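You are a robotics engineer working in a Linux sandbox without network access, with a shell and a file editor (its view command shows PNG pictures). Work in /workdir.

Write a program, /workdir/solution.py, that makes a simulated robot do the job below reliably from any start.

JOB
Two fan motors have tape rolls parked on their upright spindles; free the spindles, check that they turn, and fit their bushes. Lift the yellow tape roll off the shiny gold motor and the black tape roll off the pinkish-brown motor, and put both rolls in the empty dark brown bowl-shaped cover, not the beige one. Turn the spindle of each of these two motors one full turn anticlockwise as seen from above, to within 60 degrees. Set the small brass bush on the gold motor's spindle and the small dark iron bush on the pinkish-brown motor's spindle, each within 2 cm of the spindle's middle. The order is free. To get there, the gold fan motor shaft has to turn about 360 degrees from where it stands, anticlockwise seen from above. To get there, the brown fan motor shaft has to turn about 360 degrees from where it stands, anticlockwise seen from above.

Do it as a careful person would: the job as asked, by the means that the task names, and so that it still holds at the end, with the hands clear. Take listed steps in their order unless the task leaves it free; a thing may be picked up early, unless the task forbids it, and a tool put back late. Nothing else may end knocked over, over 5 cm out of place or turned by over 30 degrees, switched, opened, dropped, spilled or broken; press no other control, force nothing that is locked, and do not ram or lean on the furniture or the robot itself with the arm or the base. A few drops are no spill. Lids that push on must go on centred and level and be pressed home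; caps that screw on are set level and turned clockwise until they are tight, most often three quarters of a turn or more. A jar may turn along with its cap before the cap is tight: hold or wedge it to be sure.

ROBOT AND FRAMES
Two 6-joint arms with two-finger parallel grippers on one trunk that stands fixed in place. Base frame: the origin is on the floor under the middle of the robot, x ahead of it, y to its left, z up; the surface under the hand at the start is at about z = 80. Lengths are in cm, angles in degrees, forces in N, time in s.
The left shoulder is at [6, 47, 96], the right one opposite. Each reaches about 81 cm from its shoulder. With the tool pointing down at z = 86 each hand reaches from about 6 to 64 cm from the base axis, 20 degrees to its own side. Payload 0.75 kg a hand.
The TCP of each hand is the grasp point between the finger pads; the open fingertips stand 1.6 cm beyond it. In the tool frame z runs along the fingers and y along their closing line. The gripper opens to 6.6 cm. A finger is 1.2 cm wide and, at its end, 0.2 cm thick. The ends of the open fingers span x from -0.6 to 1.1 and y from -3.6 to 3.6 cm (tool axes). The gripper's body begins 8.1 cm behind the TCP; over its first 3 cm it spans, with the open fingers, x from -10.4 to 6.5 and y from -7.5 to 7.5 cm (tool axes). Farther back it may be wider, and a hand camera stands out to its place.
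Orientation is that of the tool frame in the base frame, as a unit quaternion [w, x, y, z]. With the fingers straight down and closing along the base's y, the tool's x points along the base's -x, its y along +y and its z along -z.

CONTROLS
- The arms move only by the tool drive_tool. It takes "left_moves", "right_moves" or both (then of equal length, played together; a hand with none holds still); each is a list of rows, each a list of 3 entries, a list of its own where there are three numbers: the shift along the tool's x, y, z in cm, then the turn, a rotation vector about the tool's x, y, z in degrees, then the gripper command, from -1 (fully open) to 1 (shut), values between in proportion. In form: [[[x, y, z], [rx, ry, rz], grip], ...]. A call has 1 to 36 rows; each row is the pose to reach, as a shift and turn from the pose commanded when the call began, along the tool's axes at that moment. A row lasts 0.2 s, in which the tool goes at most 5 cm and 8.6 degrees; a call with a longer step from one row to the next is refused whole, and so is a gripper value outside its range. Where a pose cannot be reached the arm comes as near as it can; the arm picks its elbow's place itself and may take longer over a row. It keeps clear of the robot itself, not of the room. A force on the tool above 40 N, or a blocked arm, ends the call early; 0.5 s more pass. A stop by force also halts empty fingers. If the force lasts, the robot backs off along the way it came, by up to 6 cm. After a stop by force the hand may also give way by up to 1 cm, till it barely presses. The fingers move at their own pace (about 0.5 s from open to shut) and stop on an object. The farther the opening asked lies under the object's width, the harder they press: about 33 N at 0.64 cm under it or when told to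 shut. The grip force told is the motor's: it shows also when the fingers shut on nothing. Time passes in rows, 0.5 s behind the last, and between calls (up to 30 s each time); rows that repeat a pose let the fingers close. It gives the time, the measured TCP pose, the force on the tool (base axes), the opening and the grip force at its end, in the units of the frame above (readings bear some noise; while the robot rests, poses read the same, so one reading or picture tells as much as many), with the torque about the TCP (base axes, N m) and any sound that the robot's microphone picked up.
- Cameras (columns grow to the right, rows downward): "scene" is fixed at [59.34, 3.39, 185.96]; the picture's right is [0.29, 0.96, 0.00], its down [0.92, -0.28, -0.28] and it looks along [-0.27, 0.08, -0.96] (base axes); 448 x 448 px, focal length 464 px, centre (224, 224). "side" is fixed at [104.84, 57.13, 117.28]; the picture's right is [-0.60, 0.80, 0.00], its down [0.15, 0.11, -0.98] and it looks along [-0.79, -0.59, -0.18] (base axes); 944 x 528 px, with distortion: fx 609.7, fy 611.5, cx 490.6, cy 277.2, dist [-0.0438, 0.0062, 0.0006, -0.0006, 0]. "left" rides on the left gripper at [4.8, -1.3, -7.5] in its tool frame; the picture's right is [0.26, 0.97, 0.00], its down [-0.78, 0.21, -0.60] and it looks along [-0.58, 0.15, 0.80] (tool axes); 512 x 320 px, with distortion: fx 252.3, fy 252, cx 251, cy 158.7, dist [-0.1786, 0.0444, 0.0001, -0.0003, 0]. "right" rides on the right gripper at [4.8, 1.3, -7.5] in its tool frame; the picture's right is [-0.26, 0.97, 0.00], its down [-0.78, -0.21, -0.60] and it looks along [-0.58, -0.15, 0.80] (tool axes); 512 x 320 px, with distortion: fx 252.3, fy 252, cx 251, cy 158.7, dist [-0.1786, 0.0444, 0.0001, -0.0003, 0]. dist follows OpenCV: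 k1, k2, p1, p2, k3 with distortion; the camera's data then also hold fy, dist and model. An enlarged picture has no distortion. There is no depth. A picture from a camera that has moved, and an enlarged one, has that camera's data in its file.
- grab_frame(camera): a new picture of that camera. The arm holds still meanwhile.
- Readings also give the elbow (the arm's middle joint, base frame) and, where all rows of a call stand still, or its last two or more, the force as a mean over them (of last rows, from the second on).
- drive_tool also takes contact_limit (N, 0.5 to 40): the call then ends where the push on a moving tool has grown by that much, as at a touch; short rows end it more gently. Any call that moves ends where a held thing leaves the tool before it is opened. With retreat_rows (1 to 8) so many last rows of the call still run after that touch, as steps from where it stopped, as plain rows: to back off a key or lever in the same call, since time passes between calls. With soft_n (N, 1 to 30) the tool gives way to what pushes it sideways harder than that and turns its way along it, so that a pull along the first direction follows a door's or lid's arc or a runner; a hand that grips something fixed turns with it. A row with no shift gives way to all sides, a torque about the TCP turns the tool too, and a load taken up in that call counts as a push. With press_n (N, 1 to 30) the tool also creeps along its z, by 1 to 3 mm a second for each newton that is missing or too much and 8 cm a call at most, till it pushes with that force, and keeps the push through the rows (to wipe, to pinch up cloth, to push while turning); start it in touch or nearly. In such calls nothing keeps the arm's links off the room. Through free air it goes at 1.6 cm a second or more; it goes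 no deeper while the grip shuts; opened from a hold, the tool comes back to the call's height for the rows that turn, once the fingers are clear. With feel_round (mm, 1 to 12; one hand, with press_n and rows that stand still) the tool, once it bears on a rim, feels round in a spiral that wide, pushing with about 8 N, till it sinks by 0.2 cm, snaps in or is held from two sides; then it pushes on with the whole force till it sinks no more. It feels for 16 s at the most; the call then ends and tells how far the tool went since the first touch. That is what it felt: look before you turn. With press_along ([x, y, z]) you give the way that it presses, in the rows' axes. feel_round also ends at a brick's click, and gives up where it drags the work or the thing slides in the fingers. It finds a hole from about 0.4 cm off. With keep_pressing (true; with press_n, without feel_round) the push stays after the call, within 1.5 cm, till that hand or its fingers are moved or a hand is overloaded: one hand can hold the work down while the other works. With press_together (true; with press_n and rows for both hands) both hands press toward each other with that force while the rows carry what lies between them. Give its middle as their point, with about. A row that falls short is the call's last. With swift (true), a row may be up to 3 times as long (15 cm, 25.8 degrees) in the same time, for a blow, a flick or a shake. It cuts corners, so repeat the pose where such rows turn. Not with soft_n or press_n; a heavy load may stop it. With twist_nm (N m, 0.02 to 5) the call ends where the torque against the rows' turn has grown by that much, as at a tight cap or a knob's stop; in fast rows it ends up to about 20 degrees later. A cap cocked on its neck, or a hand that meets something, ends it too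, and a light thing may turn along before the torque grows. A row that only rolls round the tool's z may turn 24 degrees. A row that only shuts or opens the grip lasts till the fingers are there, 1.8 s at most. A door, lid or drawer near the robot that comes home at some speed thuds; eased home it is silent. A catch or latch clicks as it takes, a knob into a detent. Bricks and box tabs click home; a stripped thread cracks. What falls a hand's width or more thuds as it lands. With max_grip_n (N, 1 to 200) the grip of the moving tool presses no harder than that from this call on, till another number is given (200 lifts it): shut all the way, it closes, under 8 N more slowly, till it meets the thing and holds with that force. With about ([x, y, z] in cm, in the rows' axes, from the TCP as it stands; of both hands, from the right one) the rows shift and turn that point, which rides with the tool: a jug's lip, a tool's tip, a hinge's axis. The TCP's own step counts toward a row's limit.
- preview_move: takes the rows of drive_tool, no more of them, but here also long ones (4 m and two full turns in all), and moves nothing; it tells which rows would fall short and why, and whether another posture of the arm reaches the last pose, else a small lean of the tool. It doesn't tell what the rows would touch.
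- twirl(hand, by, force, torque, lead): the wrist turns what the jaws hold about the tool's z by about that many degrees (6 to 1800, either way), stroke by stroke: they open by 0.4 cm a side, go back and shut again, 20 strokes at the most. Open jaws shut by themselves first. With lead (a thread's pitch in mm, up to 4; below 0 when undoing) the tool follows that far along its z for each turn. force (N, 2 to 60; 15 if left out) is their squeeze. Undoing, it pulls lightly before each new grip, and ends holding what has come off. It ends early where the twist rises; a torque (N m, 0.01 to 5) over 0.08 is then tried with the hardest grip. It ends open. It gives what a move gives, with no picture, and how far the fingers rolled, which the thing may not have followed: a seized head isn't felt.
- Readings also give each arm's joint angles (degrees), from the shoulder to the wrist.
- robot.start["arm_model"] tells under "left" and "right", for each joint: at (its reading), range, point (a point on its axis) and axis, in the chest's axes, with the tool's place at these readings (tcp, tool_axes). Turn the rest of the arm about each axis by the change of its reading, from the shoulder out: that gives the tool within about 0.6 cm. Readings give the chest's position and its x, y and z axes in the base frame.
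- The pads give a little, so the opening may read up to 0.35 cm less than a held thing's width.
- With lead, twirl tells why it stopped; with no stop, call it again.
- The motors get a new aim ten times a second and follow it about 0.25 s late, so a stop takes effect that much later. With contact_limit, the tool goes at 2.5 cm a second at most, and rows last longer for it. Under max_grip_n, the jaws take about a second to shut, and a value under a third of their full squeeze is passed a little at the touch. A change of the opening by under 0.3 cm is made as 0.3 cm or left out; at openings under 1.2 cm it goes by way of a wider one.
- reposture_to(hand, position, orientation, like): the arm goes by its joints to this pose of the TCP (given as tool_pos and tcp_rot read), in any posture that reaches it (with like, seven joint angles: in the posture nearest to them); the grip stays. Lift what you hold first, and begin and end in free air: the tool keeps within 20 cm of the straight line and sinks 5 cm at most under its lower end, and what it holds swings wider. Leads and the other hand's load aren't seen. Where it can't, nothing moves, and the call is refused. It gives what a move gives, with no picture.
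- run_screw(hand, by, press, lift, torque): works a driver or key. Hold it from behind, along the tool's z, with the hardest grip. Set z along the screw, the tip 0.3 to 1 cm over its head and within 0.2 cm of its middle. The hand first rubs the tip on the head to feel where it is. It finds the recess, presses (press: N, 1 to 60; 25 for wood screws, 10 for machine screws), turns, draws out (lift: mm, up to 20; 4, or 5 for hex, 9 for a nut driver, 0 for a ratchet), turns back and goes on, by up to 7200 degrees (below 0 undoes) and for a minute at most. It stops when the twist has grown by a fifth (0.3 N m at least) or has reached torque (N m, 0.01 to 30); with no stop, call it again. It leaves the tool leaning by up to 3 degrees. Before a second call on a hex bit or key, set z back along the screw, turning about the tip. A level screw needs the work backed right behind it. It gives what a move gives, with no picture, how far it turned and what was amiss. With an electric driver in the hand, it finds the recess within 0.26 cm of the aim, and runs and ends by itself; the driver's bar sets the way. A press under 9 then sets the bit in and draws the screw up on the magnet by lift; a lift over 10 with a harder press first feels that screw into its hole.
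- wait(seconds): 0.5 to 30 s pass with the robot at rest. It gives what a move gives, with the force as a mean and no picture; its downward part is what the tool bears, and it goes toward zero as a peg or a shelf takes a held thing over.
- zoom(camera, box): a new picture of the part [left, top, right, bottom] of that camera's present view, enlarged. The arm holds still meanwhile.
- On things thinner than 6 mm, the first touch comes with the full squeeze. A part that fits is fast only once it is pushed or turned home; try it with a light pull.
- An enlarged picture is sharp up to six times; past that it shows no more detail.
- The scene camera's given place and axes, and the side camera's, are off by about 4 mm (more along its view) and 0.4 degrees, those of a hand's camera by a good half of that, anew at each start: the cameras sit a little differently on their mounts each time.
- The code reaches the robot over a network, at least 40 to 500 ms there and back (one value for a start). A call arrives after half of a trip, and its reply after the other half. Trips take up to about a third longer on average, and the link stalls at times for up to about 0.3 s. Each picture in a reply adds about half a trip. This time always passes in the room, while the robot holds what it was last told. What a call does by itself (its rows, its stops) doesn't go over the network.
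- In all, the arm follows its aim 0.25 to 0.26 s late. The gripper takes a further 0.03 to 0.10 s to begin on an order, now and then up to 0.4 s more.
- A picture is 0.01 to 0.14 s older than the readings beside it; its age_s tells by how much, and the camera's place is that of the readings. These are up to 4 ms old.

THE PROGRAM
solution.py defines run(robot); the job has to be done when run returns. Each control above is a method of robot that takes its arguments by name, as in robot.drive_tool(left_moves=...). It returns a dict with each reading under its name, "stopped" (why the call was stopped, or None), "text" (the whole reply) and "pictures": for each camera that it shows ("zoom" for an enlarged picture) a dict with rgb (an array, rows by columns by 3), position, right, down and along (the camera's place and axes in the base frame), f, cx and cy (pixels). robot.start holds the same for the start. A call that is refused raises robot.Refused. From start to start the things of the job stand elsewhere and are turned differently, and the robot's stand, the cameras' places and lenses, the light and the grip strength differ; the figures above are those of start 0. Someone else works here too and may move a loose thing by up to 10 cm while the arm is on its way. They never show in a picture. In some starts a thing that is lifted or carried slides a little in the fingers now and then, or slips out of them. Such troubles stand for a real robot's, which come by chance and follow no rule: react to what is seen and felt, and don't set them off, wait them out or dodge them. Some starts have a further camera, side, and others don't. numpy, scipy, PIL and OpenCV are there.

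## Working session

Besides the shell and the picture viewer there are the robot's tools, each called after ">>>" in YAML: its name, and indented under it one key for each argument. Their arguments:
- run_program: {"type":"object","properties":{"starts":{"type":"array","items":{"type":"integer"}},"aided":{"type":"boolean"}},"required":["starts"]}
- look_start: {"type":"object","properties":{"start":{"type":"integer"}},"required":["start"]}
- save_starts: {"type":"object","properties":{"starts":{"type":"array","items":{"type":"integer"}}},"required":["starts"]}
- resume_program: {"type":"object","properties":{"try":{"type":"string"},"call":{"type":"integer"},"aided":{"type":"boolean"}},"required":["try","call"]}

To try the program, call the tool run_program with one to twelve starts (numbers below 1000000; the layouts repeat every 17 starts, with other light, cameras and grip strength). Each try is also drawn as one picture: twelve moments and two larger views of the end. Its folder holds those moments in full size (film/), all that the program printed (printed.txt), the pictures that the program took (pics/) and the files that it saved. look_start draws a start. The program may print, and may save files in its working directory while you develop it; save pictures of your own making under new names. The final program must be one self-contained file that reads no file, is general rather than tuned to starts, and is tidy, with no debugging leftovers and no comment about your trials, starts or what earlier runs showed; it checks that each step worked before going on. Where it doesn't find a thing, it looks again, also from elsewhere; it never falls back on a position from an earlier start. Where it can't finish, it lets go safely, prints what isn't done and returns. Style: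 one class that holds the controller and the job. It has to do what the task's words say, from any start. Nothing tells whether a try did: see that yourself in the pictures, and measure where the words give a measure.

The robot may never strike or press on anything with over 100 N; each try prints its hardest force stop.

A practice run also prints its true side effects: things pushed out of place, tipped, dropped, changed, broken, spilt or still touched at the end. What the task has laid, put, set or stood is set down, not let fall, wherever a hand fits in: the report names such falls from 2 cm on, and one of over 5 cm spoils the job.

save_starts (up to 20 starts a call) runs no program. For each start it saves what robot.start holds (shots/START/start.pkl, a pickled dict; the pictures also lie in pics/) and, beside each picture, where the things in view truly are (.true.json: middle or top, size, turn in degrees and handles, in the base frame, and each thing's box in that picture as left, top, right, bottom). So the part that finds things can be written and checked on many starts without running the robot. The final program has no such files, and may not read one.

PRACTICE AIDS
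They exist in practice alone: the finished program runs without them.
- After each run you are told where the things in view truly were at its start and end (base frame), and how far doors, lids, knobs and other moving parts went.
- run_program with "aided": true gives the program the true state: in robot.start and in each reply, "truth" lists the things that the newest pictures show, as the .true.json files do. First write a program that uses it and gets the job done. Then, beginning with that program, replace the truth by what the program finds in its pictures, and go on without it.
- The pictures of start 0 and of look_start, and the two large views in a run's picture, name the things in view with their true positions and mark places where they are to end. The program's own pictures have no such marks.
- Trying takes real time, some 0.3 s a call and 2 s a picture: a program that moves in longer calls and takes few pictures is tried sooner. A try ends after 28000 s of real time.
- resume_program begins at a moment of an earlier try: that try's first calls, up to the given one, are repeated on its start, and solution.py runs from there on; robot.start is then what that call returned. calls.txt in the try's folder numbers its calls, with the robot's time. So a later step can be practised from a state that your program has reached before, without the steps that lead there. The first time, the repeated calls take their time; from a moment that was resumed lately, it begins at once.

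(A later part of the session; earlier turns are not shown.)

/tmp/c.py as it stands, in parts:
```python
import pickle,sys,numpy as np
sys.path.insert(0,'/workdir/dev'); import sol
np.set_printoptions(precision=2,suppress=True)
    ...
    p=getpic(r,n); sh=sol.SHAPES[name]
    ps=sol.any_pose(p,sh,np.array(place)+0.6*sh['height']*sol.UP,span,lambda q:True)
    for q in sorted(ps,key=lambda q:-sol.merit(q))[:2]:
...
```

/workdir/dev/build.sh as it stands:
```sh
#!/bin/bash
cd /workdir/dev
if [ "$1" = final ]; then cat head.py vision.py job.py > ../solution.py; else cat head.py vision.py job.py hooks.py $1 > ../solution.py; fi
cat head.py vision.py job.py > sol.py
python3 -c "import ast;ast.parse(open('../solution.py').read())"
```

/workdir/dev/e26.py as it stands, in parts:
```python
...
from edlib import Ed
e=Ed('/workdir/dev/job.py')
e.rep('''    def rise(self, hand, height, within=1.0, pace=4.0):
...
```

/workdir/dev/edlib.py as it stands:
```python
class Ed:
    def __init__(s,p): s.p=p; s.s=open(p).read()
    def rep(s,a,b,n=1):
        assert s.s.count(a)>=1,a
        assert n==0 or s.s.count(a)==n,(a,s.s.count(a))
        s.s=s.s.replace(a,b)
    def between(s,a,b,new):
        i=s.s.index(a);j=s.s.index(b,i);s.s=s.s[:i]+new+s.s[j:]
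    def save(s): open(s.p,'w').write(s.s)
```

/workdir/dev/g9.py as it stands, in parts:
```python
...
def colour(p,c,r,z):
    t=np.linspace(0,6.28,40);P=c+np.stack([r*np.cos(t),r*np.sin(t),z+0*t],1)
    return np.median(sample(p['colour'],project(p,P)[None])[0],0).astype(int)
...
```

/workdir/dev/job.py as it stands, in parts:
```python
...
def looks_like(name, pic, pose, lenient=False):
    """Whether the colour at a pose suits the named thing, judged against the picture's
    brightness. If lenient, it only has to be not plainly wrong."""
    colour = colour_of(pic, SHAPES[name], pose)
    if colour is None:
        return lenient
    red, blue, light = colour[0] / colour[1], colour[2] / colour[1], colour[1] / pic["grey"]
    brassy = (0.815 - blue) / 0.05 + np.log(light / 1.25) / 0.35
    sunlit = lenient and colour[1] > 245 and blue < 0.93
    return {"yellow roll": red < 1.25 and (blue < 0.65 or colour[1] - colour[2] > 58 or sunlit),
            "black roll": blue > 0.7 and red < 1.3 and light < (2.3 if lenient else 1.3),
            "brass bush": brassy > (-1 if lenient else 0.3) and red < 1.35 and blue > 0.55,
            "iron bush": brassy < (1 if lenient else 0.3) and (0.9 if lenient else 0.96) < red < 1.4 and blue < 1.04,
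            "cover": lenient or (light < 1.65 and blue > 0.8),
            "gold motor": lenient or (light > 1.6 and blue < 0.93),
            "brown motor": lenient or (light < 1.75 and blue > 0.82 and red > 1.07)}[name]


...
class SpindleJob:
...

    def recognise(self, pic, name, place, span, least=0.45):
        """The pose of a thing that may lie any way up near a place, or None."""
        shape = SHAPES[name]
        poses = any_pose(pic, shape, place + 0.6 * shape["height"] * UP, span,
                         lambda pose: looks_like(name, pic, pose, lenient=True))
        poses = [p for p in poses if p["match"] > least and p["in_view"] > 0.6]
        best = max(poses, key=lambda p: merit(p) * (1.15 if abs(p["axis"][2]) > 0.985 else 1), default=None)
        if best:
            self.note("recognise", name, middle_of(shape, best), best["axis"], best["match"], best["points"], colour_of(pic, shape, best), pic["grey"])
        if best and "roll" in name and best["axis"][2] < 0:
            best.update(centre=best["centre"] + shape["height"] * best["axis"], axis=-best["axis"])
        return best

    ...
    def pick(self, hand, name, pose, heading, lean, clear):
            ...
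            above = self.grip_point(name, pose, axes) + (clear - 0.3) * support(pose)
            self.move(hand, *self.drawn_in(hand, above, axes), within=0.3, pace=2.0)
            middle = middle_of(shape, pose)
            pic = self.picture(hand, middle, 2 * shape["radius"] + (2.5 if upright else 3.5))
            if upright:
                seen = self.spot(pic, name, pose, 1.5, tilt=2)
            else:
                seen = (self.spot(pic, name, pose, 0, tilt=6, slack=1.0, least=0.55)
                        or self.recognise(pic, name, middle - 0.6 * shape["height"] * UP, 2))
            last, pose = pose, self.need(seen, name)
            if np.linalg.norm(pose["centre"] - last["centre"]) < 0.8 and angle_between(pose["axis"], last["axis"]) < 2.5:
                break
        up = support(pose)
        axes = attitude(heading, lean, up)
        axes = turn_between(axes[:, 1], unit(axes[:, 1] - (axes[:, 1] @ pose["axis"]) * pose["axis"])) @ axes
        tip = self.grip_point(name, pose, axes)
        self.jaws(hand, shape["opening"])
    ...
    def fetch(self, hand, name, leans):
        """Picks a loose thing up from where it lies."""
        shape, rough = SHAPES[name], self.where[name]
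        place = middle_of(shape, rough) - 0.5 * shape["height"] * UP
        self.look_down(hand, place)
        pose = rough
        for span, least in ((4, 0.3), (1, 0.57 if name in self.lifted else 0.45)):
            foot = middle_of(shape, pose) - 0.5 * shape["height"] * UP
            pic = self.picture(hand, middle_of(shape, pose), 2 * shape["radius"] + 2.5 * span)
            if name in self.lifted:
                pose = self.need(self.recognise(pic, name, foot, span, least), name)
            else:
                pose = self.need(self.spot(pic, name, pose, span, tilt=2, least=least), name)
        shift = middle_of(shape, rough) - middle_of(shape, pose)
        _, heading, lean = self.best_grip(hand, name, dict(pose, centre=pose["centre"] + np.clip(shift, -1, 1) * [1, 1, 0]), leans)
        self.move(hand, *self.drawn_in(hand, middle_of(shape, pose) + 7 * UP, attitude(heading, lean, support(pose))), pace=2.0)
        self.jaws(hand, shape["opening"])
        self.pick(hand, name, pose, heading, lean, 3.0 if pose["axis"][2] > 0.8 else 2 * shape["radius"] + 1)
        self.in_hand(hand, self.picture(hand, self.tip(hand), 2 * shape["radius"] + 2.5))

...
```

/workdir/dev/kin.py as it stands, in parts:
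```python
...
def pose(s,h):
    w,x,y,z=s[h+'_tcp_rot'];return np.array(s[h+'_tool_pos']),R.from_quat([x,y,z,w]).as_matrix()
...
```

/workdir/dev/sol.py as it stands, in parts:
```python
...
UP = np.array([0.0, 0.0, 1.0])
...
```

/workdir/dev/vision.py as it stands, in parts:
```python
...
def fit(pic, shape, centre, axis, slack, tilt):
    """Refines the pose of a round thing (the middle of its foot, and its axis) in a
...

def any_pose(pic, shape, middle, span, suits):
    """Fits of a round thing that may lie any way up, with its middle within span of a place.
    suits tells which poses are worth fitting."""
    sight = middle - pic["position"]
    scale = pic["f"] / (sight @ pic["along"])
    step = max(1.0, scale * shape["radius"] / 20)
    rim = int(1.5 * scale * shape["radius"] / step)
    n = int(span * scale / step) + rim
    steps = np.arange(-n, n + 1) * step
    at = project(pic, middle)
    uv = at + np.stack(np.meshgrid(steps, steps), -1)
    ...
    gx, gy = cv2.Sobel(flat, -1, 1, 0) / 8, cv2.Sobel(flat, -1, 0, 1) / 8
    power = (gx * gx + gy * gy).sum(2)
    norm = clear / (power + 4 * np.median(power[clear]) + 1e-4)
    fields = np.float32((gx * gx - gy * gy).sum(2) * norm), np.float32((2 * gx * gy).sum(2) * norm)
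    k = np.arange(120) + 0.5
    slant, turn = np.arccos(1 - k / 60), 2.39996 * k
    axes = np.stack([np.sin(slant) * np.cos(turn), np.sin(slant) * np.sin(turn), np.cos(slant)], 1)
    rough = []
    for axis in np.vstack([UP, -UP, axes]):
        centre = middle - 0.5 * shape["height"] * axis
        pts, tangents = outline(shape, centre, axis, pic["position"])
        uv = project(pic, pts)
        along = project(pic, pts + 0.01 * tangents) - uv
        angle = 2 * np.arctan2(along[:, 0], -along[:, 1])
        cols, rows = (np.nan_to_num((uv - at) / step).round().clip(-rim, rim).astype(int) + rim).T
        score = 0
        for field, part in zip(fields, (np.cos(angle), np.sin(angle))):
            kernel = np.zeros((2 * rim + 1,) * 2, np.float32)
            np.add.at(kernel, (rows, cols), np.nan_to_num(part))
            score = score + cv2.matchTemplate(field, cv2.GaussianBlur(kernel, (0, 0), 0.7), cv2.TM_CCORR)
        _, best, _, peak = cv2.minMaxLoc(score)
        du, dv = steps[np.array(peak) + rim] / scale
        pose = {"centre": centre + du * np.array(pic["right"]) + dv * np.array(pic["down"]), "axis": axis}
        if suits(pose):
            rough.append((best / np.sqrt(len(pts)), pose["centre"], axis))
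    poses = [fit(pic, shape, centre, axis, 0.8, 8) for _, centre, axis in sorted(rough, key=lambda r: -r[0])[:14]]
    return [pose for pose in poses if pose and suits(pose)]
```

```bash
cd /workdir; cat > dev/e27.py <<'E'
import sys; sys.path.insert(0,'/workdir/dev')
from edlib import Ed
e=Ed('/workdir/dev/vision.py')
e.rep('''def any_pose(pic, shape, middle, span, suits):
    """Fits of a round thing that may lie any way up, with its middle within span of a place.
    suits tells which poses are worth fitting."""''','''def any_pose(pic, shape, middle, span, likely, suits):
    """Fits of a round thing that may lie any way up, with its middle within span of a place.
    The likely axis is fitted in any case; suits tells which other poses are worth it."""''')
e.rep("np.vstack([UP, -UP, axes])","np.vstack([likely, UP, -UP, axes])")
e.rep('''        if suits(pose):
            rough.append((best / np.sqrt(len(pts)), pose["centre"], axis))
    poses = [fit(pic, shape, centre, axis, 0.8, 8) for _, centre, axis in sorted(rough, key=lambda r: -r[0])[:14]]
    return [pose for pose in poses if pose and suits(pose)]''','''        if not rough or suits(pose):
            rough.append((best / np.sqrt(len(pts)) if rough else np.inf, pose["centre"], axis))
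    poses = [fit(pic, shape, centre, axis, 0.8, 8) for _, centre, axis in sorted(rough, key=lambda r: -r[0])[:15]]
    return [pose for pose in poses if pose and suits(pose)]''')
e.save()
E
python3 dev/e27.py; dev/build.sh x5.py; sed -i 's/span,lambda q:True)/span,sol.UP if "roll" in name else sol.unit([-0.94,-0.26,-0.22]),lambda q:True)/' /tmp/c.py; python3 /tmp/c.py
```

```text
027_start58 51 [44.42 18.02 81.4 ] [-0.02  0.01  1.  ] 0.58 236 [244.28 239.99 214.12] 83.0 False
027_start58 51 [44.42 18.02 81.39] [-0.02  0.    1.  ] 0.58 236 [244.27 239.99 214.15] 83.0 False
027_start58 59 [43.75 18.23 80.86] [0.02 0.02 1.  ] 0.57 233 [235.25 237.17 210.81] 91.0 False
027_start58 59 [43.75 18.23 80.86] [0.03 0.02 1.  ] 0.57 233 [235.22 237.16 210.79] 91.0 False
027_start54 274 [ 44.23 -27.4   82.54] [-0.96 -0.17 -0.21] 0.51 82 [78.77 71.92 60.64] 86.0 True
027_start54 274 [ 43.81 -26.73  82.45] [ 0.05 -0.04 -1.  ] 0.23 182 [94.52 68.69 59.04] 86.0 True
027_start54 291 [ 44.22 -26.85  81.08] [-0.92 -0.21 -0.33] 0.53 123 [86.43 77.89 67.03] 86.0 True
027_start54 291 [ 45.18 -27.07  77.47] [-0.05 -0.24  0.97] 0.27 301 [83.41 61.13 51.42] 86.0 True
027_start54 308 [ 44.27 -26.93  80.86] [-0.96 -0.19 -0.21] 0.59 129 [86.33 80.37 69.82] 86.0 True
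027_start54 308 [ 45.78 -26.75  77.32] [-0.41 -0.33  0.85] 0.28 303 [69.38 52.55 42.98] 86.0 True
027_start54 325 [ 44.04 -27.06  82.83] [-0.96 -0.21 -0.17] 0.52 118 [90.66 86.82 74.31] 86.0 True
027_start54 325 [ 43.62 -27.68  84.77] [ 0.27 -0.64 -0.72] 0.25 224 [86.83 65.98 54.52] 86.0 True
027_start54 342 [ 44.21 -26.93  80.82] [-0.96 -0.19 -0.21] 0.54 112 [88.17 80.97 70.14] 86.0 True
027_start54 342 [ 43.64 -27.02  81.1 ] [0.44 0.15 0.89] 0.27 296 [70.36 60.88 50.94] 86.0 True
```

```bash
cd /workdir; cat > dev/e28.py <<'E'
import sys; sys.path.insert(0,'/workdir/dev')
from edlib import Ed
e=Ed('/workdir/dev/job.py')
e.rep("def recognise(self, pic, name, place, span, least=0.45):","def recognise(self, pic, name, place, span, least=0.45, likely=UP):")
e.rep('''place + 0.6 * shape["height"] * UP, span,
''','''place + 0.6 * shape["height"] * UP, span, likely,
''')
e.rep('''middle - 0.6 * shape["height"] * UP, 2))''','''middle - 0.6 * shape["height"] * UP, 2, likely=pose["axis"]))''')
e.rep("self.recognise(pic, name, foot, span, least), name)",'self.recognise(pic, name, foot, span, least, pose["axis"]), name)')
e.rep("(1, 0.57 if name in self.lifted else 0.45)","(1, 0.52 if name in self.lifted else 0.45)")
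e.rep("sunlit = lenient and colour[1] > 245 and blue < 0.93","sunlit = lenient and colour[1] > 220 and blue < 0.94")
e.save()
E
python3 dev/e28.py; dev/build.sh; cat dev/sm.py | head -40
```

```text
"""margins per run"""
import sys,re,glob,collections,numpy as np
for r in sys.argv[1:]:
    M=collections.defaultdict(list);ev=[];sv=[]
    for l in open(r+'/notes.txt'):
        m=re.match(r'\[(\d+) \d+s\] spot (\w+ ?\w*) \[.*?\] \[.*?\] ([\d.]+) ([\d.]+)',l)
        if m: M[m[2].strip()].append(float(m[3]))
        m=re.match(r'\[(\d+) \d+s\] survey (.*?) (scene|left|right) ([\d.]+) \[.*?\] ([\d.]+|None)',l)
        if m: sv.append(m[2][:2]+m[5][1:])
        m=re.match(r'\[(\d+) \d+s\] recognise (\w+ ?\w*) \[.*?\] \[.*?\] ([\d.]+)',l)
        if m: ev.append('rec:'+m[2][:2]+m[3][1:])
        if 'THREAD' in l:
            a=re.findall(r'\[([^\[\]]*)\]',l);ev.append('T[%s]'%a[2])
        if 'TROUB' in l or 'set down' in l or 'STOP' in l or 'DROP' in l: ev.append(re.sub(r' \d+s','',l.strip())[:60])
    print(r.split('/')[-1],'|',' '.join(sv),'|',' '.join('%s%.2f'%(k[:3],min(v)) for k,v in M.items()),'|',' '.join(ev))
```

>>> run_program:
  starts: [60,61,62,63,64,65,66,67]
  aided: true

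```text
start 60: the program ran to its end; ended at 381 s after 221 calls; force stops 0; side effects: none; picture: runs/028_start60/film.png
truly, at the start (base frame, cm): yellow tape roll middle [58.5, 30.2, 87.3], turned -90.0 degrees; cover top [41.4, 7.7, 80.4], turned -164.0 degrees; insulating tape roll middle [53.0, -12.0, 89.3], turned -90.0 degrees; gold fan motor shaft middle [58.5, 30.2, 87.9], turned to 0.0 degrees (shut 0.0, open 360.0); brown fan motor shaft middle [53.0, -12.0, 89.5], turned to 0.0 degrees (shut 0.0, open 360.0); brass shaft bush middle [37.5, 20.2, 80.7], turned 82.0 degrees; gold fan motor middle [58.5, 30.2, 83.3], turned -70.0 degrees; iron shaft bush middle [30.9, -8.5, 80.7], turned 123.0 degrees; brown fan motor middle [53.0, -12.0, 84.2], turned -90.0 degrees; yellow screwdriver middle [38.5, 27.3, 81.2], turned 85.0 degrees; scorched motor cover middle [41.4, 7.7, 82.2], turned -164.0 degrees; teal nose pliers middle [40.0, 36.5, 80.8], turned -5.0 degrees; teal nose pliers handle middle [38.3, 38.8, 81.6], turned to 1.0 degrees (shut 0.0, open 34.0); red nose pliers middle [40.5, 39.5, 80.5], turned -15.0 degrees; red nose pliers handle middle [39.6, 41.9, 80.5], turned to 2.0 degrees (shut 0.0, open 34.0)
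truly, at the end (base frame, cm): yellow tape roll middle [39.7, 5.2, 82.0], turned 178.0 degrees; cover top [41.4, 7.7, 80.4], turned -164.0 degrees; insulating tape roll middle [42.7, 9.5, 82.3], turned -69.0 degrees; gold fan motor shaft middle [58.7, 30.2, 87.9], turned to 374.7 degrees (shut 0.0, open 360.0); brown fan motor shaft middle [52.9, -12.1, 89.5], turned to 364.6 degrees (shut 0.0, open 360.0); brass shaft bush middle [58.6, 30.2, 87.1], turned 97.0 degrees; gold fan motor middle [58.7, 30.2, 83.3], turned -70.0 degrees; iron shaft bush middle [52.9, -12.1, 89.1], turned 104.0 degrees; brown fan motor middle [52.9, -12.1, 84.2], turned -90.0 degrees; bottle cap middle [39.7, 64.7, 109.3], turned -30.0 degrees; water bottle middle [39.7, 64.7, 94.9], turned -30.0 degrees; pink combination pliers middle [37.8, 50.6, 80.7], turned -19.0 degrees; pink combination pliers handle middle [36.7, 53.9, 80.7], turned to 5.0 degrees (shut 0.0, open 34.0); teal nose pliers handle middle [38.3, 38.8, 81.6], turned to 1.0 degrees (shut 0.0, open 34.0); red nose pliers handle middle [39.6, 41.9, 80.5], turned to 2.0 degrees (shut 0.0, open 34.0); red nose pliers middle [40.5, 39.5, 80.5], turned -15.0 degrees
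truly, parts that move: gold fan motor shaft turns from 0 (shut) to 360 (open) degrees: 0 at the start, 0 to 374.7 on the way, 374.7 at the end; brown fan motor shaft turns from 0 (shut) to 360 (open) degrees: 0 at the start, 0 to 364.7 on the way, 364.6 at the end; teal nose pliers handle turns from 0 (shut) to 34 (open) degrees: 1 at the start, 1 to 1 on the way, 1 at the end; red nose pliers handle turns from 0 (shut) to 34 (open) degrees: 2 at the start, 2 to 2 on the way, 2 at the end; pink combination pliers handle turns from 0 (shut) to 34 (open) degrees: 5 at the start, 5 to 5 on the way, 5 at the end; slate fan motor shaft turns from 0 (shut) to 360 (open) degrees: 0 at the start, 0 to 0 on the way, 0 at the end; capacitor drawer slides from 0 (shut) to 300 (open) mm: 0 at the start, 0 to 0 on the way, 0 at the end; tool drawer slides from 0 (shut) to 300 (open) mm: 0 at the start, 0 to 0 on the way, 0 at the end

start 61: the program ran to its end; ended at 355 s after 222 calls; force stops 0; side effects: none; picture: runs/028_start61/film.png
truly, at the start (base frame, cm): yellow tape roll middle [58.5, 30.2, 87.3], turned -90.0 degrees; cover top [42.0, 9.0, 80.4], turned -90.0 degrees; insulating tape roll middle [53.0, -12.0, 89.3], turned -90.0 degrees; gold fan motor shaft middle [58.5, 30.2, 87.9], turned to 0.0 degrees (shut 0.0, open 360.0); brown fan motor shaft middle [53.0, -12.0, 89.5], turned to 0.0 degrees (shut 0.0, open 360.0); brass shaft bush middle [38.6, 21.0, 80.7], turned -104.0 degrees; gold fan motor middle [58.5, 30.2, 83.3], turned -70.0 degrees; iron shaft bush middle [29.2, 1.9, 80.7], turned -61.0 degrees; brown fan motor middle [53.0, -12.0, 84.2], turned -90.0 degrees; bottle cap middle [39.7, 64.7, 109.3], turned -30.0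 degrees; water bottle middle [39.7, 64.7, 94.9], turned -30.0 degrees; worn ball bearing middle [36.0, 73.5, 80.5], turned 0.0 degrees; worn ball bearing middle [35.0, 80.5, 80.5], turned 30.0 degrees; worn ball bearing middle [40.0, 76.5, 80.5], turned -60.0 degrees; scorched motor cover middle [42.0, 9.0, 82.2], turned -90.0 degrees; pink combination pliers handle middle [36.7, 53.9, 80.7], turned to 5.0 degrees (shut 0.0, open 34.0)
truly, at the end (base frame, cm): yellow tape roll middle [40.4, 6.6, 82.0], turned 168.0 degrees; cover top [42.0, 9.0, 80.4], turned -90.0 degrees; insulating tape roll middle [42.9, 10.9, 82.3], turned -68.0 degrees; gold fan motor shaft middle [58.6, 30.2, 87.9], turned to 380.5 degrees (shut 0.0, open 360.0); brown fan motor shaft middle [52.9, -12.1, 89.5], turned to 363.0 degrees (shut 0.0, open 360.0); brass shaft bush middle [58.6, 30.2, 87.1], turned -84.0 degrees; gold fan motor middle [58.6, 30.2, 83.3], turned -70.0 degrees; iron shaft bush middle [52.8, -12.1, 89.1], turned -90.0 degrees; brown fan motor middle [52.9, -12.1, 84.2], turned -91.0 degrees; bottle cap middle [39.7, 64.7, 109.3], turned -30.0 degrees; water bottle middle [39.7, 64.7, 94.9], turned -30.0 degrees; pink combination pliers middle [37.8, 50.6, 80.7], turned -19.0 degrees; pink combination pliers handle middle [36.7, 53.9, 80.7], turned to 5.0 degrees (shut 0.0, open 34.0); teal nose pliers handle middle [38.3, 38.8, 81.6], turned to 1.0 degrees (shut 0.0, open 34.0); red nose pliers handle middle [39.6, 41.9, 80.5], turned to 2.0 degrees (shut 0.0, open 34.0); red nose pliers middle [40.5, 39.5, 80.5], turned -15.0 degrees
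truly, parts that move: gold fan motor shaft turns from 0 (shut) to 360 (open) degrees: 0 at the start, 0 to 380.7 on the way, 380.5 at the end; brown fan motor shaft turns from 0 (shut) to 360 (open) degrees: 0 at the start, 0 to 369.4 on the way, 363 at the end; pink combination pliers handle turns from 0 (shut) to 34 (open) degrees: 5 at the start, 5 to 5 on the way, 5 at the end; teal nose pliers handle turns from 0 (shut) to 34 (open) degrees: 1 at the start, 1 to 1 on the way, 1 at the end; red nose pliers handle turns from 0 (shut) to 34 (open) degrees: 2 at the start, 2 to 2 on the way, 2 at the end; slate fan motor shaft turns from 0 (shut) to 360 (open) degrees: 0 at the start, 0 to 0 on the way, 0 at the end; capacitor drawer slides from 0 (shut) to 300 (open) mm: 0 at the start, 0 to 0 on the way, 0 at the end; tool drawer slides from 0 (shut) to 300 (open) mm: 0 at the start, 0 to 0 on the way, 0 at the end

start 62: the program ran to its end; ended at 339 s after 251 calls; force stops 0; side effects: none; picture: runs/028_start62/film.png
truly, at the start (base frame, cm): yellow tape roll middle [53.5, 30.2, 87.3], turned -90.0 degrees; cover top [37.0, 9.0, 80.4], turned -90.0 degrees; insulating tape roll middle [48.0, -12.0, 89.3], turned -90.0 degrees; gold fan motor shaft middle [53.5, 30.2, 87.9], turned to 0.0 degrees (shut 0.0, open 360.0); brown fan motor shaft middle [48.0, -12.0, 89.5], turned to 0.0 degrees (shut 0.0, open 360.0); brass shaft bush middle [26.3, 12.3, 80.7], turned 15.0 degrees; gold fan motor middle [53.5, 30.2, 83.3], turned -70.0 degrees; iron shaft bush middle [23.8, -15.6, 80.7], turned -87.0 degrees; brown fan motor middle [48.0, -12.0, 84.2], turned -90.0 degrees; scorched motor cover middle [37.0, 9.0, 82.2], turned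 -90.0 degrees; yellow screwdriver middle [33.5, 27.3, 81.2], turned 85.0 degrees; teal nose pliers middle [35.0, 36.5, 80.8], turned -5.0 degrees; teal nose pliers handle middle [33.3, 38.8, 81.6], turned to 1.0 degrees (shut 0.0, open 34.0); red nose pliers middle [35.5, 39.5, 80.5], turned -15.0 degrees; red nose pliers handle middle [34.6, 41.9, 80.5], turned to 2.0 degrees (shut 0.0, open 34.0); threading wire middle [59.3, 17.9, 80.5], turned -90.0 degrees
truly, at the end (base frame, cm): yellow tape roll middle [35.6, 6.4, 82.0], turned 172.0 degrees; cover top [37.0, 9.0, 80.4], turned -90.0 degrees; insulating tape roll middle [38.4, 10.6, 82.3], turned -67.0 degrees; gold fan motor shaft middle [53.6, 30.2, 87.9], turned to 368.2 degrees (shut 0.0, open 360.0); brown fan motor shaft middle [47.9, -12.1, 89.5], turned to 373.8 degrees (shut 0.0, open 360.0); brass shaft bush middle [53.6, 30.2, 87.1], turned 47.0 degrees; gold fan motor middle [53.6, 30.2, 83.3], turned -70.0 degrees; iron shaft bush middle [47.9, -12.2, 89.1], turned -107.0 degrees; brown fan motor middle [47.9, -12.1, 84.2], turned -91.0 degrees; water bottle middle [34.7, 64.7, 94.9], turned -30.0 degrees; pink combination pliers middle [32.8, 50.6, 80.7], turned -19.0 degrees; pink combination pliers handle middle [31.7, 53.9, 80.7], turned to 5.0 degrees (shut 0.0, open 34.0); slate fan motor shaft middle [51.8, 50.5, 92.0], turned to 0.0 degrees (shut 0.0, open 360.0); teal nose pliers handle middle [33.3, 38.8, 81.6], turned to 1.0 degrees (shut 0.0, open 34.0); red nose pliers handle middle [34.6, 41.9, 80.5], turned to 2.0 degrees (shut 0.0, open 34.0); red nose pliers middle [35.5, 39.5, 80.5], turned -15.0 degrees
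truly, parts that move: gold fan motor shaft turns from 0 (shut) to 360 (open) degrees: 0 at the start, 0 to 368.2 on the way, 368.2 at the end; brown fan motor shaft turns from 0 (shut) to 360 (open) degrees: 0 at the start, 0 to 373.8 on the way, 373.8 at the end; teal nose pliers handle turns from 0 (shut) to 34 (open) degrees: 1 at the start, 1 to 1 on the way, 1 at the end; red nose pliers handle turns from 0 (shut) to 34 (open) degrees: 2 at the start, 2 to 2 on the way, 2 at the end; pink combination pliers handle turns from 0 (shut) to 34 (open) degrees: 5 at the start, 5 to 5 on the way, 5 at the end; slate fan motor shaft turns from 0 (shut) to 360 (open) degrees: 0 at the start, 0 to 0 on the way, 0 at the end; tool drawer slides from 0 (shut) to 300 (open) mm: 0 at the start, 0 to 0 on the way, 0 at the end; capacitor drawer slides from 0 (shut) to 300 (open) mm: 0 at the start, 0 to 0 on the way, 0 at the end

start 63: the program ran to its end; ended at 337 s after 247 calls; force stops 0; side effects: none; picture: runs/028_start63/film.png
truly, at the start (base frame, cm): yellow tape roll middle [53.5, 35.2, 87.3], turned -90.0 degrees; cover top [37.6, 14.8, 80.4], turned -94.0 degrees; insulating tape roll middle [48.0, -7.0, 89.3], turned -90.0 degrees; gold fan motor shaft middle [53.5, 35.2, 87.9], turned to 0.0 degrees (shut 0.0, open 360.0); brown fan motor shaft middle [48.0, -7.0, 89.5], turned to 0.0 degrees (shut 0.0, open 360.0); brass shaft bush middle [27.2, 20.3, 80.7], turned -15.0 degrees; gold fan motor middle [53.5, 35.2, 83.3], turned -70.0 degrees; iron shaft bush middle [22.1, 9.9, 80.7], turned -1.0 degrees; brown fan motor middle [48.0, -7.0, 84.2], turned -90.0 degrees; yellow screwdriver middle [33.5, 32.3, 81.2], turned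 85.0 degrees; scorched motor cover middle [37.6, 14.8, 82.2], turned -94.0 degrees; teal nose pliers middle [35.0, 41.5, 80.8], turned -5.0 degrees; teal nose pliers handle middle [33.3, 43.8, 81.6], turned to 1.0 degrees (shut 0.0, open 34.0); red nose pliers middle [35.5, 44.5, 80.5], turned -15.0 degrees; red nose pliers handle middle [34.6, 46.9, 80.5], turned to 2.0 degrees (shut 0.0, open 34.0); slate fan motor shaft middle [51.8, 55.5, 92.0], turned to 0.0 degrees (shut 0.0, open 360.0)
truly, at the end (base frame, cm): yellow tape roll middle [35.9, 12.3, 82.0], turned 177.0 degrees; cover top [37.6, 14.8, 80.4], turned -94.0 degrees; insulating tape roll middle [38.7, 16.5, 82.4], turned -65.0 degrees; gold fan motor shaft middle [53.6, 35.2, 87.9], turned to 388.3 degrees (shut 0.0, open 360.0); brown fan motor shaft middle [47.9, -7.1, 89.5], turned to 372.3 degrees (shut 0.0, open 360.0); brass shaft bush middle [53.5, 35.3, 87.1], turned 25.0 degrees; gold fan motor middle [53.6, 35.2, 83.3], turned -70.0 degrees; iron shaft bush middle [47.9, -7.1, 89.1], turned -113.0 degrees; brown fan motor middle [47.9, -7.1, 84.2], turned -90.0 degrees; bottle cap middle [34.7, 69.7, 109.3], turned -30.0 degrees; water bottle middle [34.7, 69.7, 94.9], turned -30.0 degrees; pink combination pliers middle [32.8, 55.6, 80.7], turned -19.0 degrees; pink combination pliers handle middle [31.7, 58.9, 80.7], turned to 5.0 degrees (shut 0.0, open 34.0); teal nose pliers handle middle [33.3, 43.8, 81.6], turned to 1.0 degrees (shut 0.0, open 34.0); slate fan motor shaft middle [51.8, 55.5, 92.0], turned to 0.0 degrees (shut 0.0, open 360.0); red nose pliers handle middle [34.6, 46.9, 80.5], turned to 2.0 degrees (shut 0.0, open 34.0)
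truly, parts that move: gold fan motor shaft turns from 0 (shut) to 360 (open) degrees: 0 at the start, 0 to 388.3 on the way, 388.3 at the end; brown fan motor shaft turns from 0 (shut) to 360 (open) degrees: 0 at the start, 0 to 372.3 on the way, 372.3 at the end; teal nose pliers handle turns from 0 (shut) to 34 (open) degrees: 1 at the start, 1 to 1 on the way, 1 at the end; red nose pliers handle turns from 0 (shut) to 34 (open) degrees: 2 at the start, 2 to 2 on the way, 2 at the end; slate fan motor shaft turns from 0 (shut) to 360 (open) degrees: 0 at the start, 0 to 0 on the way, 0 at the end; pink combination pliers handle turns from 0 (shut) to 34 (open) degrees: 5 at the start, 5 to 5 on the way, 5 at the end; capacitor drawer slides from 0 (shut) to 300 (open) mm: 0 at the start, 0 to 0 on the way, 0 at the end; tool drawer slides from 0 (shut) to 300 (open) mm: 0 at the start, 0 to 0 on the way, 0 at the end

start 64: the program ran to its end; ended at 373 s after 228 calls; force stops 0; side effects: none; picture: runs/028_start64/film.png
truly, at the start (base frame, cm): yellow tape roll middle [53.5, 30.2, 87.3], turned -90.0 degrees; cover top [36.8, 6.3, 80.4], turned -4.0 degrees; insulating tape roll middle [48.0, -12.0, 89.3], turned -90.0 degrees; gold fan motor shaft middle [53.5, 30.2, 87.9], turned to 0.0 degrees (shut 0.0, open 360.0); brown fan motor shaft middle [48.0, -12.0, 89.5], turned to 0.0 degrees (shut 0.0, open 360.0); brass shaft bush middle [24.8, 17.4, 80.7], turned -35.0 degrees; gold fan motor middle [53.5, 30.2, 83.3], turned -70.0 degrees; iron shaft bush middle [25.6, 7.8, 80.7], turned 129.0 degrees; brown fan motor middle [48.0, -12.0, 84.2], turned -90.0 degrees; yellow screwdriver middle [33.5, 27.3, 81.2], turned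 85.0 degrees; scorched motor cover middle [36.8, 6.3, 82.2], turned -4.0 degrees; teal nose pliers middle [35.0, 36.5, 80.8], turned -5.0 degrees; teal nose pliers handle middle [33.3, 38.8, 81.6], turned to 1.0 degrees (shut 0.0, open 34.0); red nose pliers middle [35.5, 39.5, 80.5], turned -15.0 degrees; red nose pliers handle middle [34.6, 41.9, 80.5], turned to 2.0 degrees (shut 0.0, open 34.0); slate fan motor shaft middle [51.8, 50.5, 92.0], turned to 0.0 degrees (shut 0.0, open 360.0)
truly, at the end (base frame, cm): yellow tape roll middle [35.2, 3.8, 82.0], turned 162.0 degrees; cover top [36.8, 6.3, 80.4], turned -4.0 degrees; insulating tape roll middle [37.7, 8.2, 82.3], turned -70.0 degrees; gold fan motor shaft middle [53.4, 30.2, 87.9], turned to 376.5 degrees (shut 0.0, open 360.0); brown fan motor shaft middle [48.0, -12.0, 89.5], turned to 370.9 degrees (shut 0.0, open 360.0); brass shaft bush middle [53.4, 30.2, 87.1], turned 0.0 degrees; gold fan motor middle [53.4, 30.2, 83.3], turned -70.0 degrees; iron shaft bush middle [47.9, -12.0, 89.1], turned 144.0 degrees; brown fan motor middle [48.0, -12.0, 84.2], turned -90.0 degrees; bottle cap middle [34.7, 64.7, 109.3], turned -30.0 degrees; water bottle middle [34.7, 64.7, 94.9], turned -30.0 degrees; pink combination pliers middle [32.8, 50.6, 80.7], turned -19.0 degrees; pink combination pliers handle middle [31.7, 53.9, 80.7], turned to 5.0 degrees (shut 0.0, open 34.0); slate fan motor shaft middle [51.8, 50.5, 92.0], turned to 0.0 degrees (shut 0.0, open 360.0); teal nose pliers handle middle [33.3, 38.8, 81.6], turned to 1.0 degrees (shut 0.0, open 34.0); red nose pliers handle middle [34.6, 41.9, 80.5], turned to 2.0 degrees (shut 0.0, open 34.0)
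truly, parts that move: gold fan motor shaft turns from 0 (shut) to 360 (open) degrees: 0 at the start, 0 to 376.5 on the way, 376.5 at the end; brown fan motor shaft turns from 0 (shut) to 360 (open) degrees: 0 at the start, 0 to 370.9 on the way, 370.9 at the end; teal nose pliers handle turns from 0 (shut) to 34 (open) degrees: 1 at the start, 1 to 1 on the way, 1 at the end; red nose pliers handle turns from 0 (shut) to 34 (open) degrees: 2 at the start, 2 to 2 on the way, 2 at the end; slate fan motor shaft turns from 0 (shut) to 360 (open) degrees: 0 at the start, 0 to 0 on the way, 0 at the end; pink combination pliers handle turns from 0 (shut) to 34 (open) degrees: 5 at the start, 5 to 5 on the way, 5 at the end; capacitor drawer slides from 0 (shut) to 300 (open) mm: 0 at the start, 0 to 0 on the way, 0 at the end; tool drawer slides from 0 (shut) to 300 (open) mm: 0 at the start, 0 to 0 on the way, 0 at the end

start 65: the program ran to its end; ended at 317 s after 231 calls; force stops 0; side effects: none; picture: runs/028_start65/film.png
truly, at the start (base frame, cm): yellow tape roll middle [53.5, 35.2, 87.3], turned -90.0 degrees; cover top [37.9, 14.5, 80.4], turned -5.0 degrees; insulating tape roll middle [48.0, -7.0, 89.3], turned -90.0 degrees; gold fan motor shaft middle [53.5, 35.2, 87.9], turned to 0.0 degrees (shut 0.0, open 360.0); brown fan motor shaft middle [48.0, -7.0, 89.5], turned to 0.0 degrees (shut 0.0, open 360.0); brass shaft bush middle [21.8, 21.2, 80.7], turned 1.0 degrees; gold fan motor middle [53.5, 35.2, 83.3], turned -70.0 degrees; iron shaft bush middle [28.4, -7.7, 80.7], turned -21.0 degrees; brown fan motor middle [48.0, -7.0, 84.2], turned -90.0 degrees; scorched motor cover middle [37.9, 14.5, 82.2], turned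 -5.0 degrees; yellow screwdriver middle [33.5, 32.3, 81.2], turned 85.0 degrees; teal nose pliers middle [35.0, 41.5, 80.8], turned -5.0 degrees; teal nose pliers handle middle [33.3, 43.8, 81.6], turned to 1.0 degrees (shut 0.0, open 34.0); red nose pliers middle [35.5, 44.5, 80.5], turned -15.0 degrees; red nose pliers handle middle [34.6, 46.9, 80.5], turned to 2.0 degrees (shut 0.0, open 34.0); threading wire middle [59.3, 22.9, 80.5], turned -90.0 degrees
truly, at the end (base frame, cm): yellow tape roll middle [36.5, 11.7, 82.0], turned 165.0 degrees; cover top [37.8, 14.3, 80.4], turned -5.0 degrees; insulating tape roll middle [39.1, 15.9, 82.3], turned -71.0 degrees; gold fan motor shaft middle [53.5, 35.2, 87.9], turned to 364.3 degrees (shut 0.0, open 360.0); brown fan motor shaft middle [47.7, -7.3, 89.5], turned to 374.3 degrees (shut 0.0, open 360.0); brass shaft bush middle [53.5, 35.2, 87.1], turned 8.0 degrees; gold fan motor middle [53.5, 35.2, 83.3], turned -70.0 degrees; iron shaft bush middle [47.7, -7.4, 89.1], turned -27.0 degrees; brown fan motor middle [47.7, -7.3, 84.2], turned -90.0 degrees; water bottle middle [34.7, 69.7, 94.9], turned -30.0 degrees; pink combination pliers middle [32.8, 55.6, 80.7], turned -19.0 degrees; pink combination pliers handle middle [31.7, 58.9, 80.7], turned to 5.0 degrees (shut 0.0, open 34.0); teal nose pliers handle middle [33.3, 43.8, 81.6], turned to 1.0 degrees (shut 0.0, open 34.0); slate fan motor shaft middle [51.8, 55.5, 92.0], turned to 0.0 degrees (shut 0.0, open 360.0); red nose pliers handle middle [34.6, 46.9, 80.5], turned to 2.0 degrees (shut 0.0, open 34.0); red nose pliers middle [35.5, 44.5, 80.5], turned -15.0 degrees
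truly, parts that move: gold fan motor shaft turns from 0 (shut) to 360 (open) degrees: 0 at the start, 0 to 364.3 on the way, 364.3 at the end; brown fan motor shaft turns from 0 (shut) to 360 (open) degrees: 0 at the start, 0 to 374.3 on the way, 374.3 at the end; teal nose pliers handle turns from 0 (shut) to 34 (open) degrees: 1 at the start, 1 to 1 on the way, 1 at the end; red nose pliers handle turns from 0 (shut) to 34 (open) degrees: 2 at the start, 2 to 2 on the way, 2 at the end; pink combination pliers handle turns from 0 (shut) to 34 (open) degrees: 5 at the start, 5 to 5 on the way, 5 at the end; slate fan motor shaft turns from 0 (shut) to 360 (open) degrees: 0 at the start, 0 to 0 on the way, 0 at the end; capacitor drawer slides from 0 (shut) to 300 (open) mm: 0 at the start, 0 to 0 on the way, 0 at the end; tool drawer slides from 0 (shut) to 300 (open) mm: 0 at the start, 0 to 0 on the way, 0 at the end

start 66: the program ran to its end; ended at 348 s after 234 calls; force stops 0; side effects: none; picture: runs/028_start66/film.png
truly, at the start (base frame, cm): yellow tape roll middle [58.5, 30.2, 87.3], turned -90.0 degrees; cover top [43.2, 9.0, 80.4], turned 92.0 degrees; insulating tape roll middle [53.0, -12.0, 89.3], turned -90.0 degrees; gold fan motor shaft middle [58.5, 30.2, 87.9], turned to 0.0 degrees (shut 0.0, open 360.0); brown fan motor shaft middle [53.0, -12.0, 89.5], turned to 0.0 degrees (shut 0.0, open 360.0); brass shaft bush middle [29.9, 6.9, 80.7], turned 119.0 degrees; gold fan motor middle [58.5, 30.2, 83.3], turned -70.0 degrees; iron shaft bush middle [28.5, -11.9, 80.7], turned 129.0 degrees; brown fan motor middle [53.0, -12.0, 84.2], turned -90.0 degrees; yellow screwdriver middle [38.5, 27.3, 81.2], turned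 85.0 degrees; scorched motor cover middle [43.2, 9.0, 82.2], turned 92.0 degrees; teal nose pliers middle [40.0, 36.5, 80.8], turned -5.0 degrees; teal nose pliers handle middle [38.3, 38.8, 81.6], turned to 1.0 degrees (shut 0.0, open 34.0); red nose pliers middle [40.5, 39.5, 80.5], turned -15.0 degrees; red nose pliers handle middle [39.6, 41.9, 80.5], turned to 2.0 degrees (shut 0.0, open 34.0)
truly, at the end (base frame, cm): yellow tape roll middle [41.4, 7.0, 82.0], turned 158.0 degrees; cover top [43.2, 9.0, 80.4], turned 92.0 degrees; insulating tape roll middle [44.6, 10.9, 82.4], turned -70.0 degrees; gold fan motor shaft middle [58.5, 30.2, 87.9], turned to 368.1 degrees (shut 0.0, open 360.0); brown fan motor shaft middle [52.8, -12.2, 89.5], turned to 365.2 degrees (shut 0.0, open 360.0); brass shaft bush middle [58.5, 30.2, 87.1], turned 160.0 degrees; gold fan motor middle [58.5, 30.2, 83.3], turned -70.0 degrees; iron shaft bush middle [52.9, -12.2, 89.1], turned 104.0 degrees; brown fan motor middle [52.8, -12.2, 84.2], turned -91.0 degrees; bottle cap middle [39.7, 64.7, 109.3], turned -30.0 degrees; water bottle middle [39.7, 64.7, 94.9], turned -30.0 degrees; pink combination pliers middle [37.8, 50.6, 80.7], turned -19.0 degrees; pink combination pliers handle middle [36.7, 53.9, 80.7], turned to 5.0 degrees (shut 0.0, open 34.0); teal nose pliers handle middle [38.3, 38.8, 81.6], turned to 1.0 degrees (shut 0.0, open 34.0); red nose pliers handle middle [39.6, 41.9, 80.5], turned to 2.0 degrees (shut 0.0, open 34.0); red nose pliers middle [40.5, 39.5, 80.5], turned -15.0 degrees
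truly, parts that move: gold fan motor shaft turns from 0 (shut) to 360 (open) degrees: 0 at the start, 0 to 370.1 on the way, 368.1 at the end; brown fan motor shaft turns from 0 (shut) to 360 (open) degrees: 0 at the start, 0 to 365.5 on the way, 365.2 at the end; teal nose pliers handle turns from 0 (shut) to 34 (open) degrees: 1 at the start, 1 to 1 on the way, 1 at the end; red nose pliers handle turns from 0 (shut) to 34 (open) degrees: 2 at the start, 2 to 2 on the way, 2 at the end; pink combination pliers handle turns from 0 (shut) to 34 (open) degrees: 5 at the start, 5 to 5 on the way, 5 at the end; slate fan motor shaft turns from 0 (shut) to 360 (open) degrees: 0 at the start, 0 to 0 on the way, 0 at the end; capacitor drawer slides from 0 (shut) to 300 (open) mm: 0 at the start, 0 to 0 on the way, 0 at the end; tool drawer slides from 0 (shut) to 300 (open) mm: 0 at the start, 0 to 0 on the way, 0 at the end

start 67: the program ran to its end; ended at 323 s after 228 calls; force stops 0; side effects: none; picture: runs/028_start67/film.png
truly, at the start (base frame, cm): yellow tape roll middle [58.5, 30.2, 87.3], turned -90.0 degrees; cover top [33.1, 7.7, 80.4], turned -165.0 degrees; insulating tape roll middle [53.0, -12.0, 89.3], turned -90.0 degrees; gold fan motor shaft middle [58.5, 30.2, 87.9], turned to 0.0 degrees (shut 0.0, open 360.0); brown fan motor shaft middle [53.0, -12.0, 89.5], turned to 0.0 degrees (shut 0.0, open 360.0); brass shaft bush middle [28.8, 33.6, 80.7], turned 43.0 degrees; gold fan motor middle [58.5, 30.2, 83.3], turned -70.0 degrees; iron shaft bush middle [32.6, -13.0, 80.7], turned -179.0 degrees; brown fan motor middle [53.0, -12.0, 84.2], turned -90.0 degrees; bottle cap middle [39.7, 64.7, 109.3], turned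 -30.0 degrees; water bottle middle [39.7, 64.7, 94.9], turned -30.0 degrees; worn ball bearing middle [36.0, 73.5, 80.5], turned 0.0 degrees; scorched motor cover middle [33.1, 7.7, 82.2], turned -165.0 degrees; worn ball bearing middle [35.0, 80.5, 80.5], turned 30.0 degrees; worn ball bearing middle [40.0, 76.5, 80.5], turned -60.0 degrees; pink combination pliers handle middle [36.7, 53.9, 80.7], turned to 5.0 degrees (shut 0.0, open 34.0)
truly, at the end (base frame, cm): yellow tape roll middle [31.5, 5.3, 82.0], turned -180.0 degrees; cover top [33.1, 7.7, 80.4], turned -165.0 degrees; insulating tape roll middle [34.3, 9.6, 82.3], turned -60.0 degrees; gold fan motor shaft middle [58.4, 30.3, 87.9], turned to 366.0 degrees (shut 0.0, open 360.0); brown fan motor shaft middle [52.9, -12.1, 89.5], turned to 374.6 degrees (shut 0.0, open 360.0); brass shaft bush middle [58.5, 30.3, 87.1], turned 45.0 degrees; gold fan motor middle [58.4, 30.3, 83.3], turned -70.0 degrees; iron shaft bush middle [52.9, -12.1, 89.1], turned 167.0 degrees; brown fan motor middle [52.9, -12.1, 84.2], turned -91.0 degrees; bottle cap middle [39.7, 64.7, 109.3], turned -30.0 degrees; water bottle middle [39.7, 64.7, 94.9], turned -30.0 degrees; pink combination pliers middle [37.8, 50.6, 80.7], turned -19.0 degrees; pink combination pliers handle middle [36.7, 53.9, 80.7], turned to 5.0 degrees (shut 0.0, open 34.0); teal nose pliers handle middle [38.3, 38.8, 81.6], turned to 1.0 degrees (shut 0.0, open 34.0); red nose pliers handle middle [39.6, 41.9, 80.5], turned to 2.0 degrees (shut 0.0, open 34.0); red nose pliers middle [40.5, 39.5, 80.5], turned -15.0 degrees
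truly, parts that move: gold fan motor shaft turns from 0 (shut) to 360 (open) degrees: 0 at the start, 0 to 366.9 on the way, 366 at the end; brown fan motor shaft turns from 0 (shut) to 360 (open) degrees: 0 at the start, 0 to 374.6 on the way, 374.6 at the end; pink combination pliers handle turns from 0 (shut) to 34 (open) degrees: 5 at the start, 5 to 5 on the way, 5 at the end; teal nose pliers handle turns from 0 (shut) to 34 (open) degrees: 1 at the start, 1 to 1 on the way, 1 at the end; red nose pliers handle turns from 0 (shut) to 34 (open) degrees: 2 at the start, 2 to 2 on the way, 2 at the end; slate fan motor shaft turns from 0 (shut) to 360 (open) degrees: 0 at the start, 0 to 0 on the way, 0 at the end; capacitor drawer slides from 0 (shut) to 300 (open) mm: 0 at the start, 0 to 0 on the way, 0 at the end; tool drawer slides from 0 (shut) to 300 (open) mm: 0 at the start, 0 to 0 on the way, 0 at the end
```

```bash
cd /workdir; python3 dev/sm.py runs/028*; cp dev/sol.py dev/good_v8.py; cp dev/job.py dev/job_v8.py; awk 'length>120 && !/self.note/ {print FILENAME": "FNR": "length}' dev/head.py dev/vision.py dev/job.py; grep -n -B1 "self.note(" dev/job.py | grep -A1 ":$" | cut -c1-110; which pyflakes flake8 pylint ruff; python3 -c "import pyflakes" 
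```

```text
028_start60 | go.79 br.77 co.79 br.61 ir.56 ir.12 ir.16 ir.05 ir.07 ir.07 ir.09 | gol0.54 yel0.64 cov0.65 bra0.51 bro0.53 bla0.44 iro0.54 | rec:ye.72 T[0.06 -0.02 -1.10] rec:bl.66 T[0.07 0.01 -0.75]
028_start61 | go.74 br.74 co.76 br.60 ir.58 | gol0.59 yel0.68 cov0.65 bra0.59 bro0.63 bla0.52 iro0.61 | rec:ye.71 T[0.01 -0.03 -1.11] rec:bl.70 T[0.04 -0.00 -0.83]
028_start62 | go.76 br.81 co.77 br.67 ir.64 | gol0.56 yel0.62 cov0.56 bra0.52 bro0.61 bla0.52 iro0.61 | rec:ye.71 T[0.03 0.05 -0.74] rec:bl.68 T[0.02 0.00 -1.00]
028_start63 | go.75 br.78 co.82 br.62 ir.70 | gol0.49 yel0.55 cov0.57 bra0.49 bro0.65 bla0.56 iro0.61 | rec:ye.66 T[0.04 0.04 -1.09] rec:bl.75 [205] set down iron bush 0.62 [25.30 5.60 80.00] 0.00 24 25. rec:ir.60 rec:ir.78 T[0.04 0.01 -0.74]
028_start64 | go.78 br.73 co.73 br.62 ir.65 | gol0.56 yel0.62 cov0.59 bra0.56 bro0.59 bla0.55 iro0.54 | rec:ye.74 T[-0.01 -0.02 -0.87] rec:bl.67 T[0.04 -0.02 -0.94]
028_start65 | go.82 br.79 co.83 br.64 ir.69 | gol0.58 yel0.65 cov0.55 bra0.59 bro0.59 bla0.51 iro0.56 | rec:ye.74 T[-0.02 0.00 -1.09] rec:bl.66 T[0.07 -0.01 -0.84]
028_start66 | go.76 br.78 co.79 br.64 ir.69 | gol0.57 yel0.61 cov0.55 bra0.56 bro0.54 bla0.46 iro0.49 | rec:ye.70 T[-0.02 0.00 -1.16] rec:bl.63 T[0.06 0.01 -0.87]
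028_start67 | go.75 br.78 co.74 br.64 ir.57 ir.16 ir.16 ir.15 ir.11 ir.16 ir.10 | gol0.49 yel0.59 cov0.56 bra0.52 bro0.62 bla0.60 iro0.60 | rec:ye.82 T[0.02 -0.01 -0.71] rec:bl.65 T[0.01 0.00 -0.83]
dev/job.py: 412: 122
dev/job.py: 414: 121
dev/job.py: 483: 125
dev/job.py: 562: 124
dev/job.py: 649: 121
dev/job.py: 664: 132
dev/job.py: 684: 131
dev/job.py: 685: 128
dev/job.py: 695: 134
dev/job.py: 821: 121
dev/job.py: 823: 124
dev/job.py: 887: 125
448-        if best:
449:            self.note("recognise", name, middle_of(shape, best), best["axis"], best["match"], best["points
--
521-        if best:
522:            self.note("spot", name, best["centre"], np.degrees(best["axis"][:2]), best["match"], best["in_which: no pyflakes in (/usr/local/sbin:/usr/local/bin:/usr/sbin:/usr/bin:/sbin:/bin)
which: no flake8 in (/usr/local/sbin:/usr/local/bin:/usr/sbin:/usr/bin:/sbin:/bin)
which: no pylint in (/usr/local/sbin:/usr/local/bin:/usr/sbin:/usr/bin:/sbin:/bin)
which: no ruff in (/usr/local/sbin:/usr/local/bin:/usr/sbin:/usr/bin:/sbin:/bin)
Traceback (most recent call last):
  File "<string>", line 1, in <module>
    import pyflakes
ModuleNotFoundError: No module named 'pyflakes'
```

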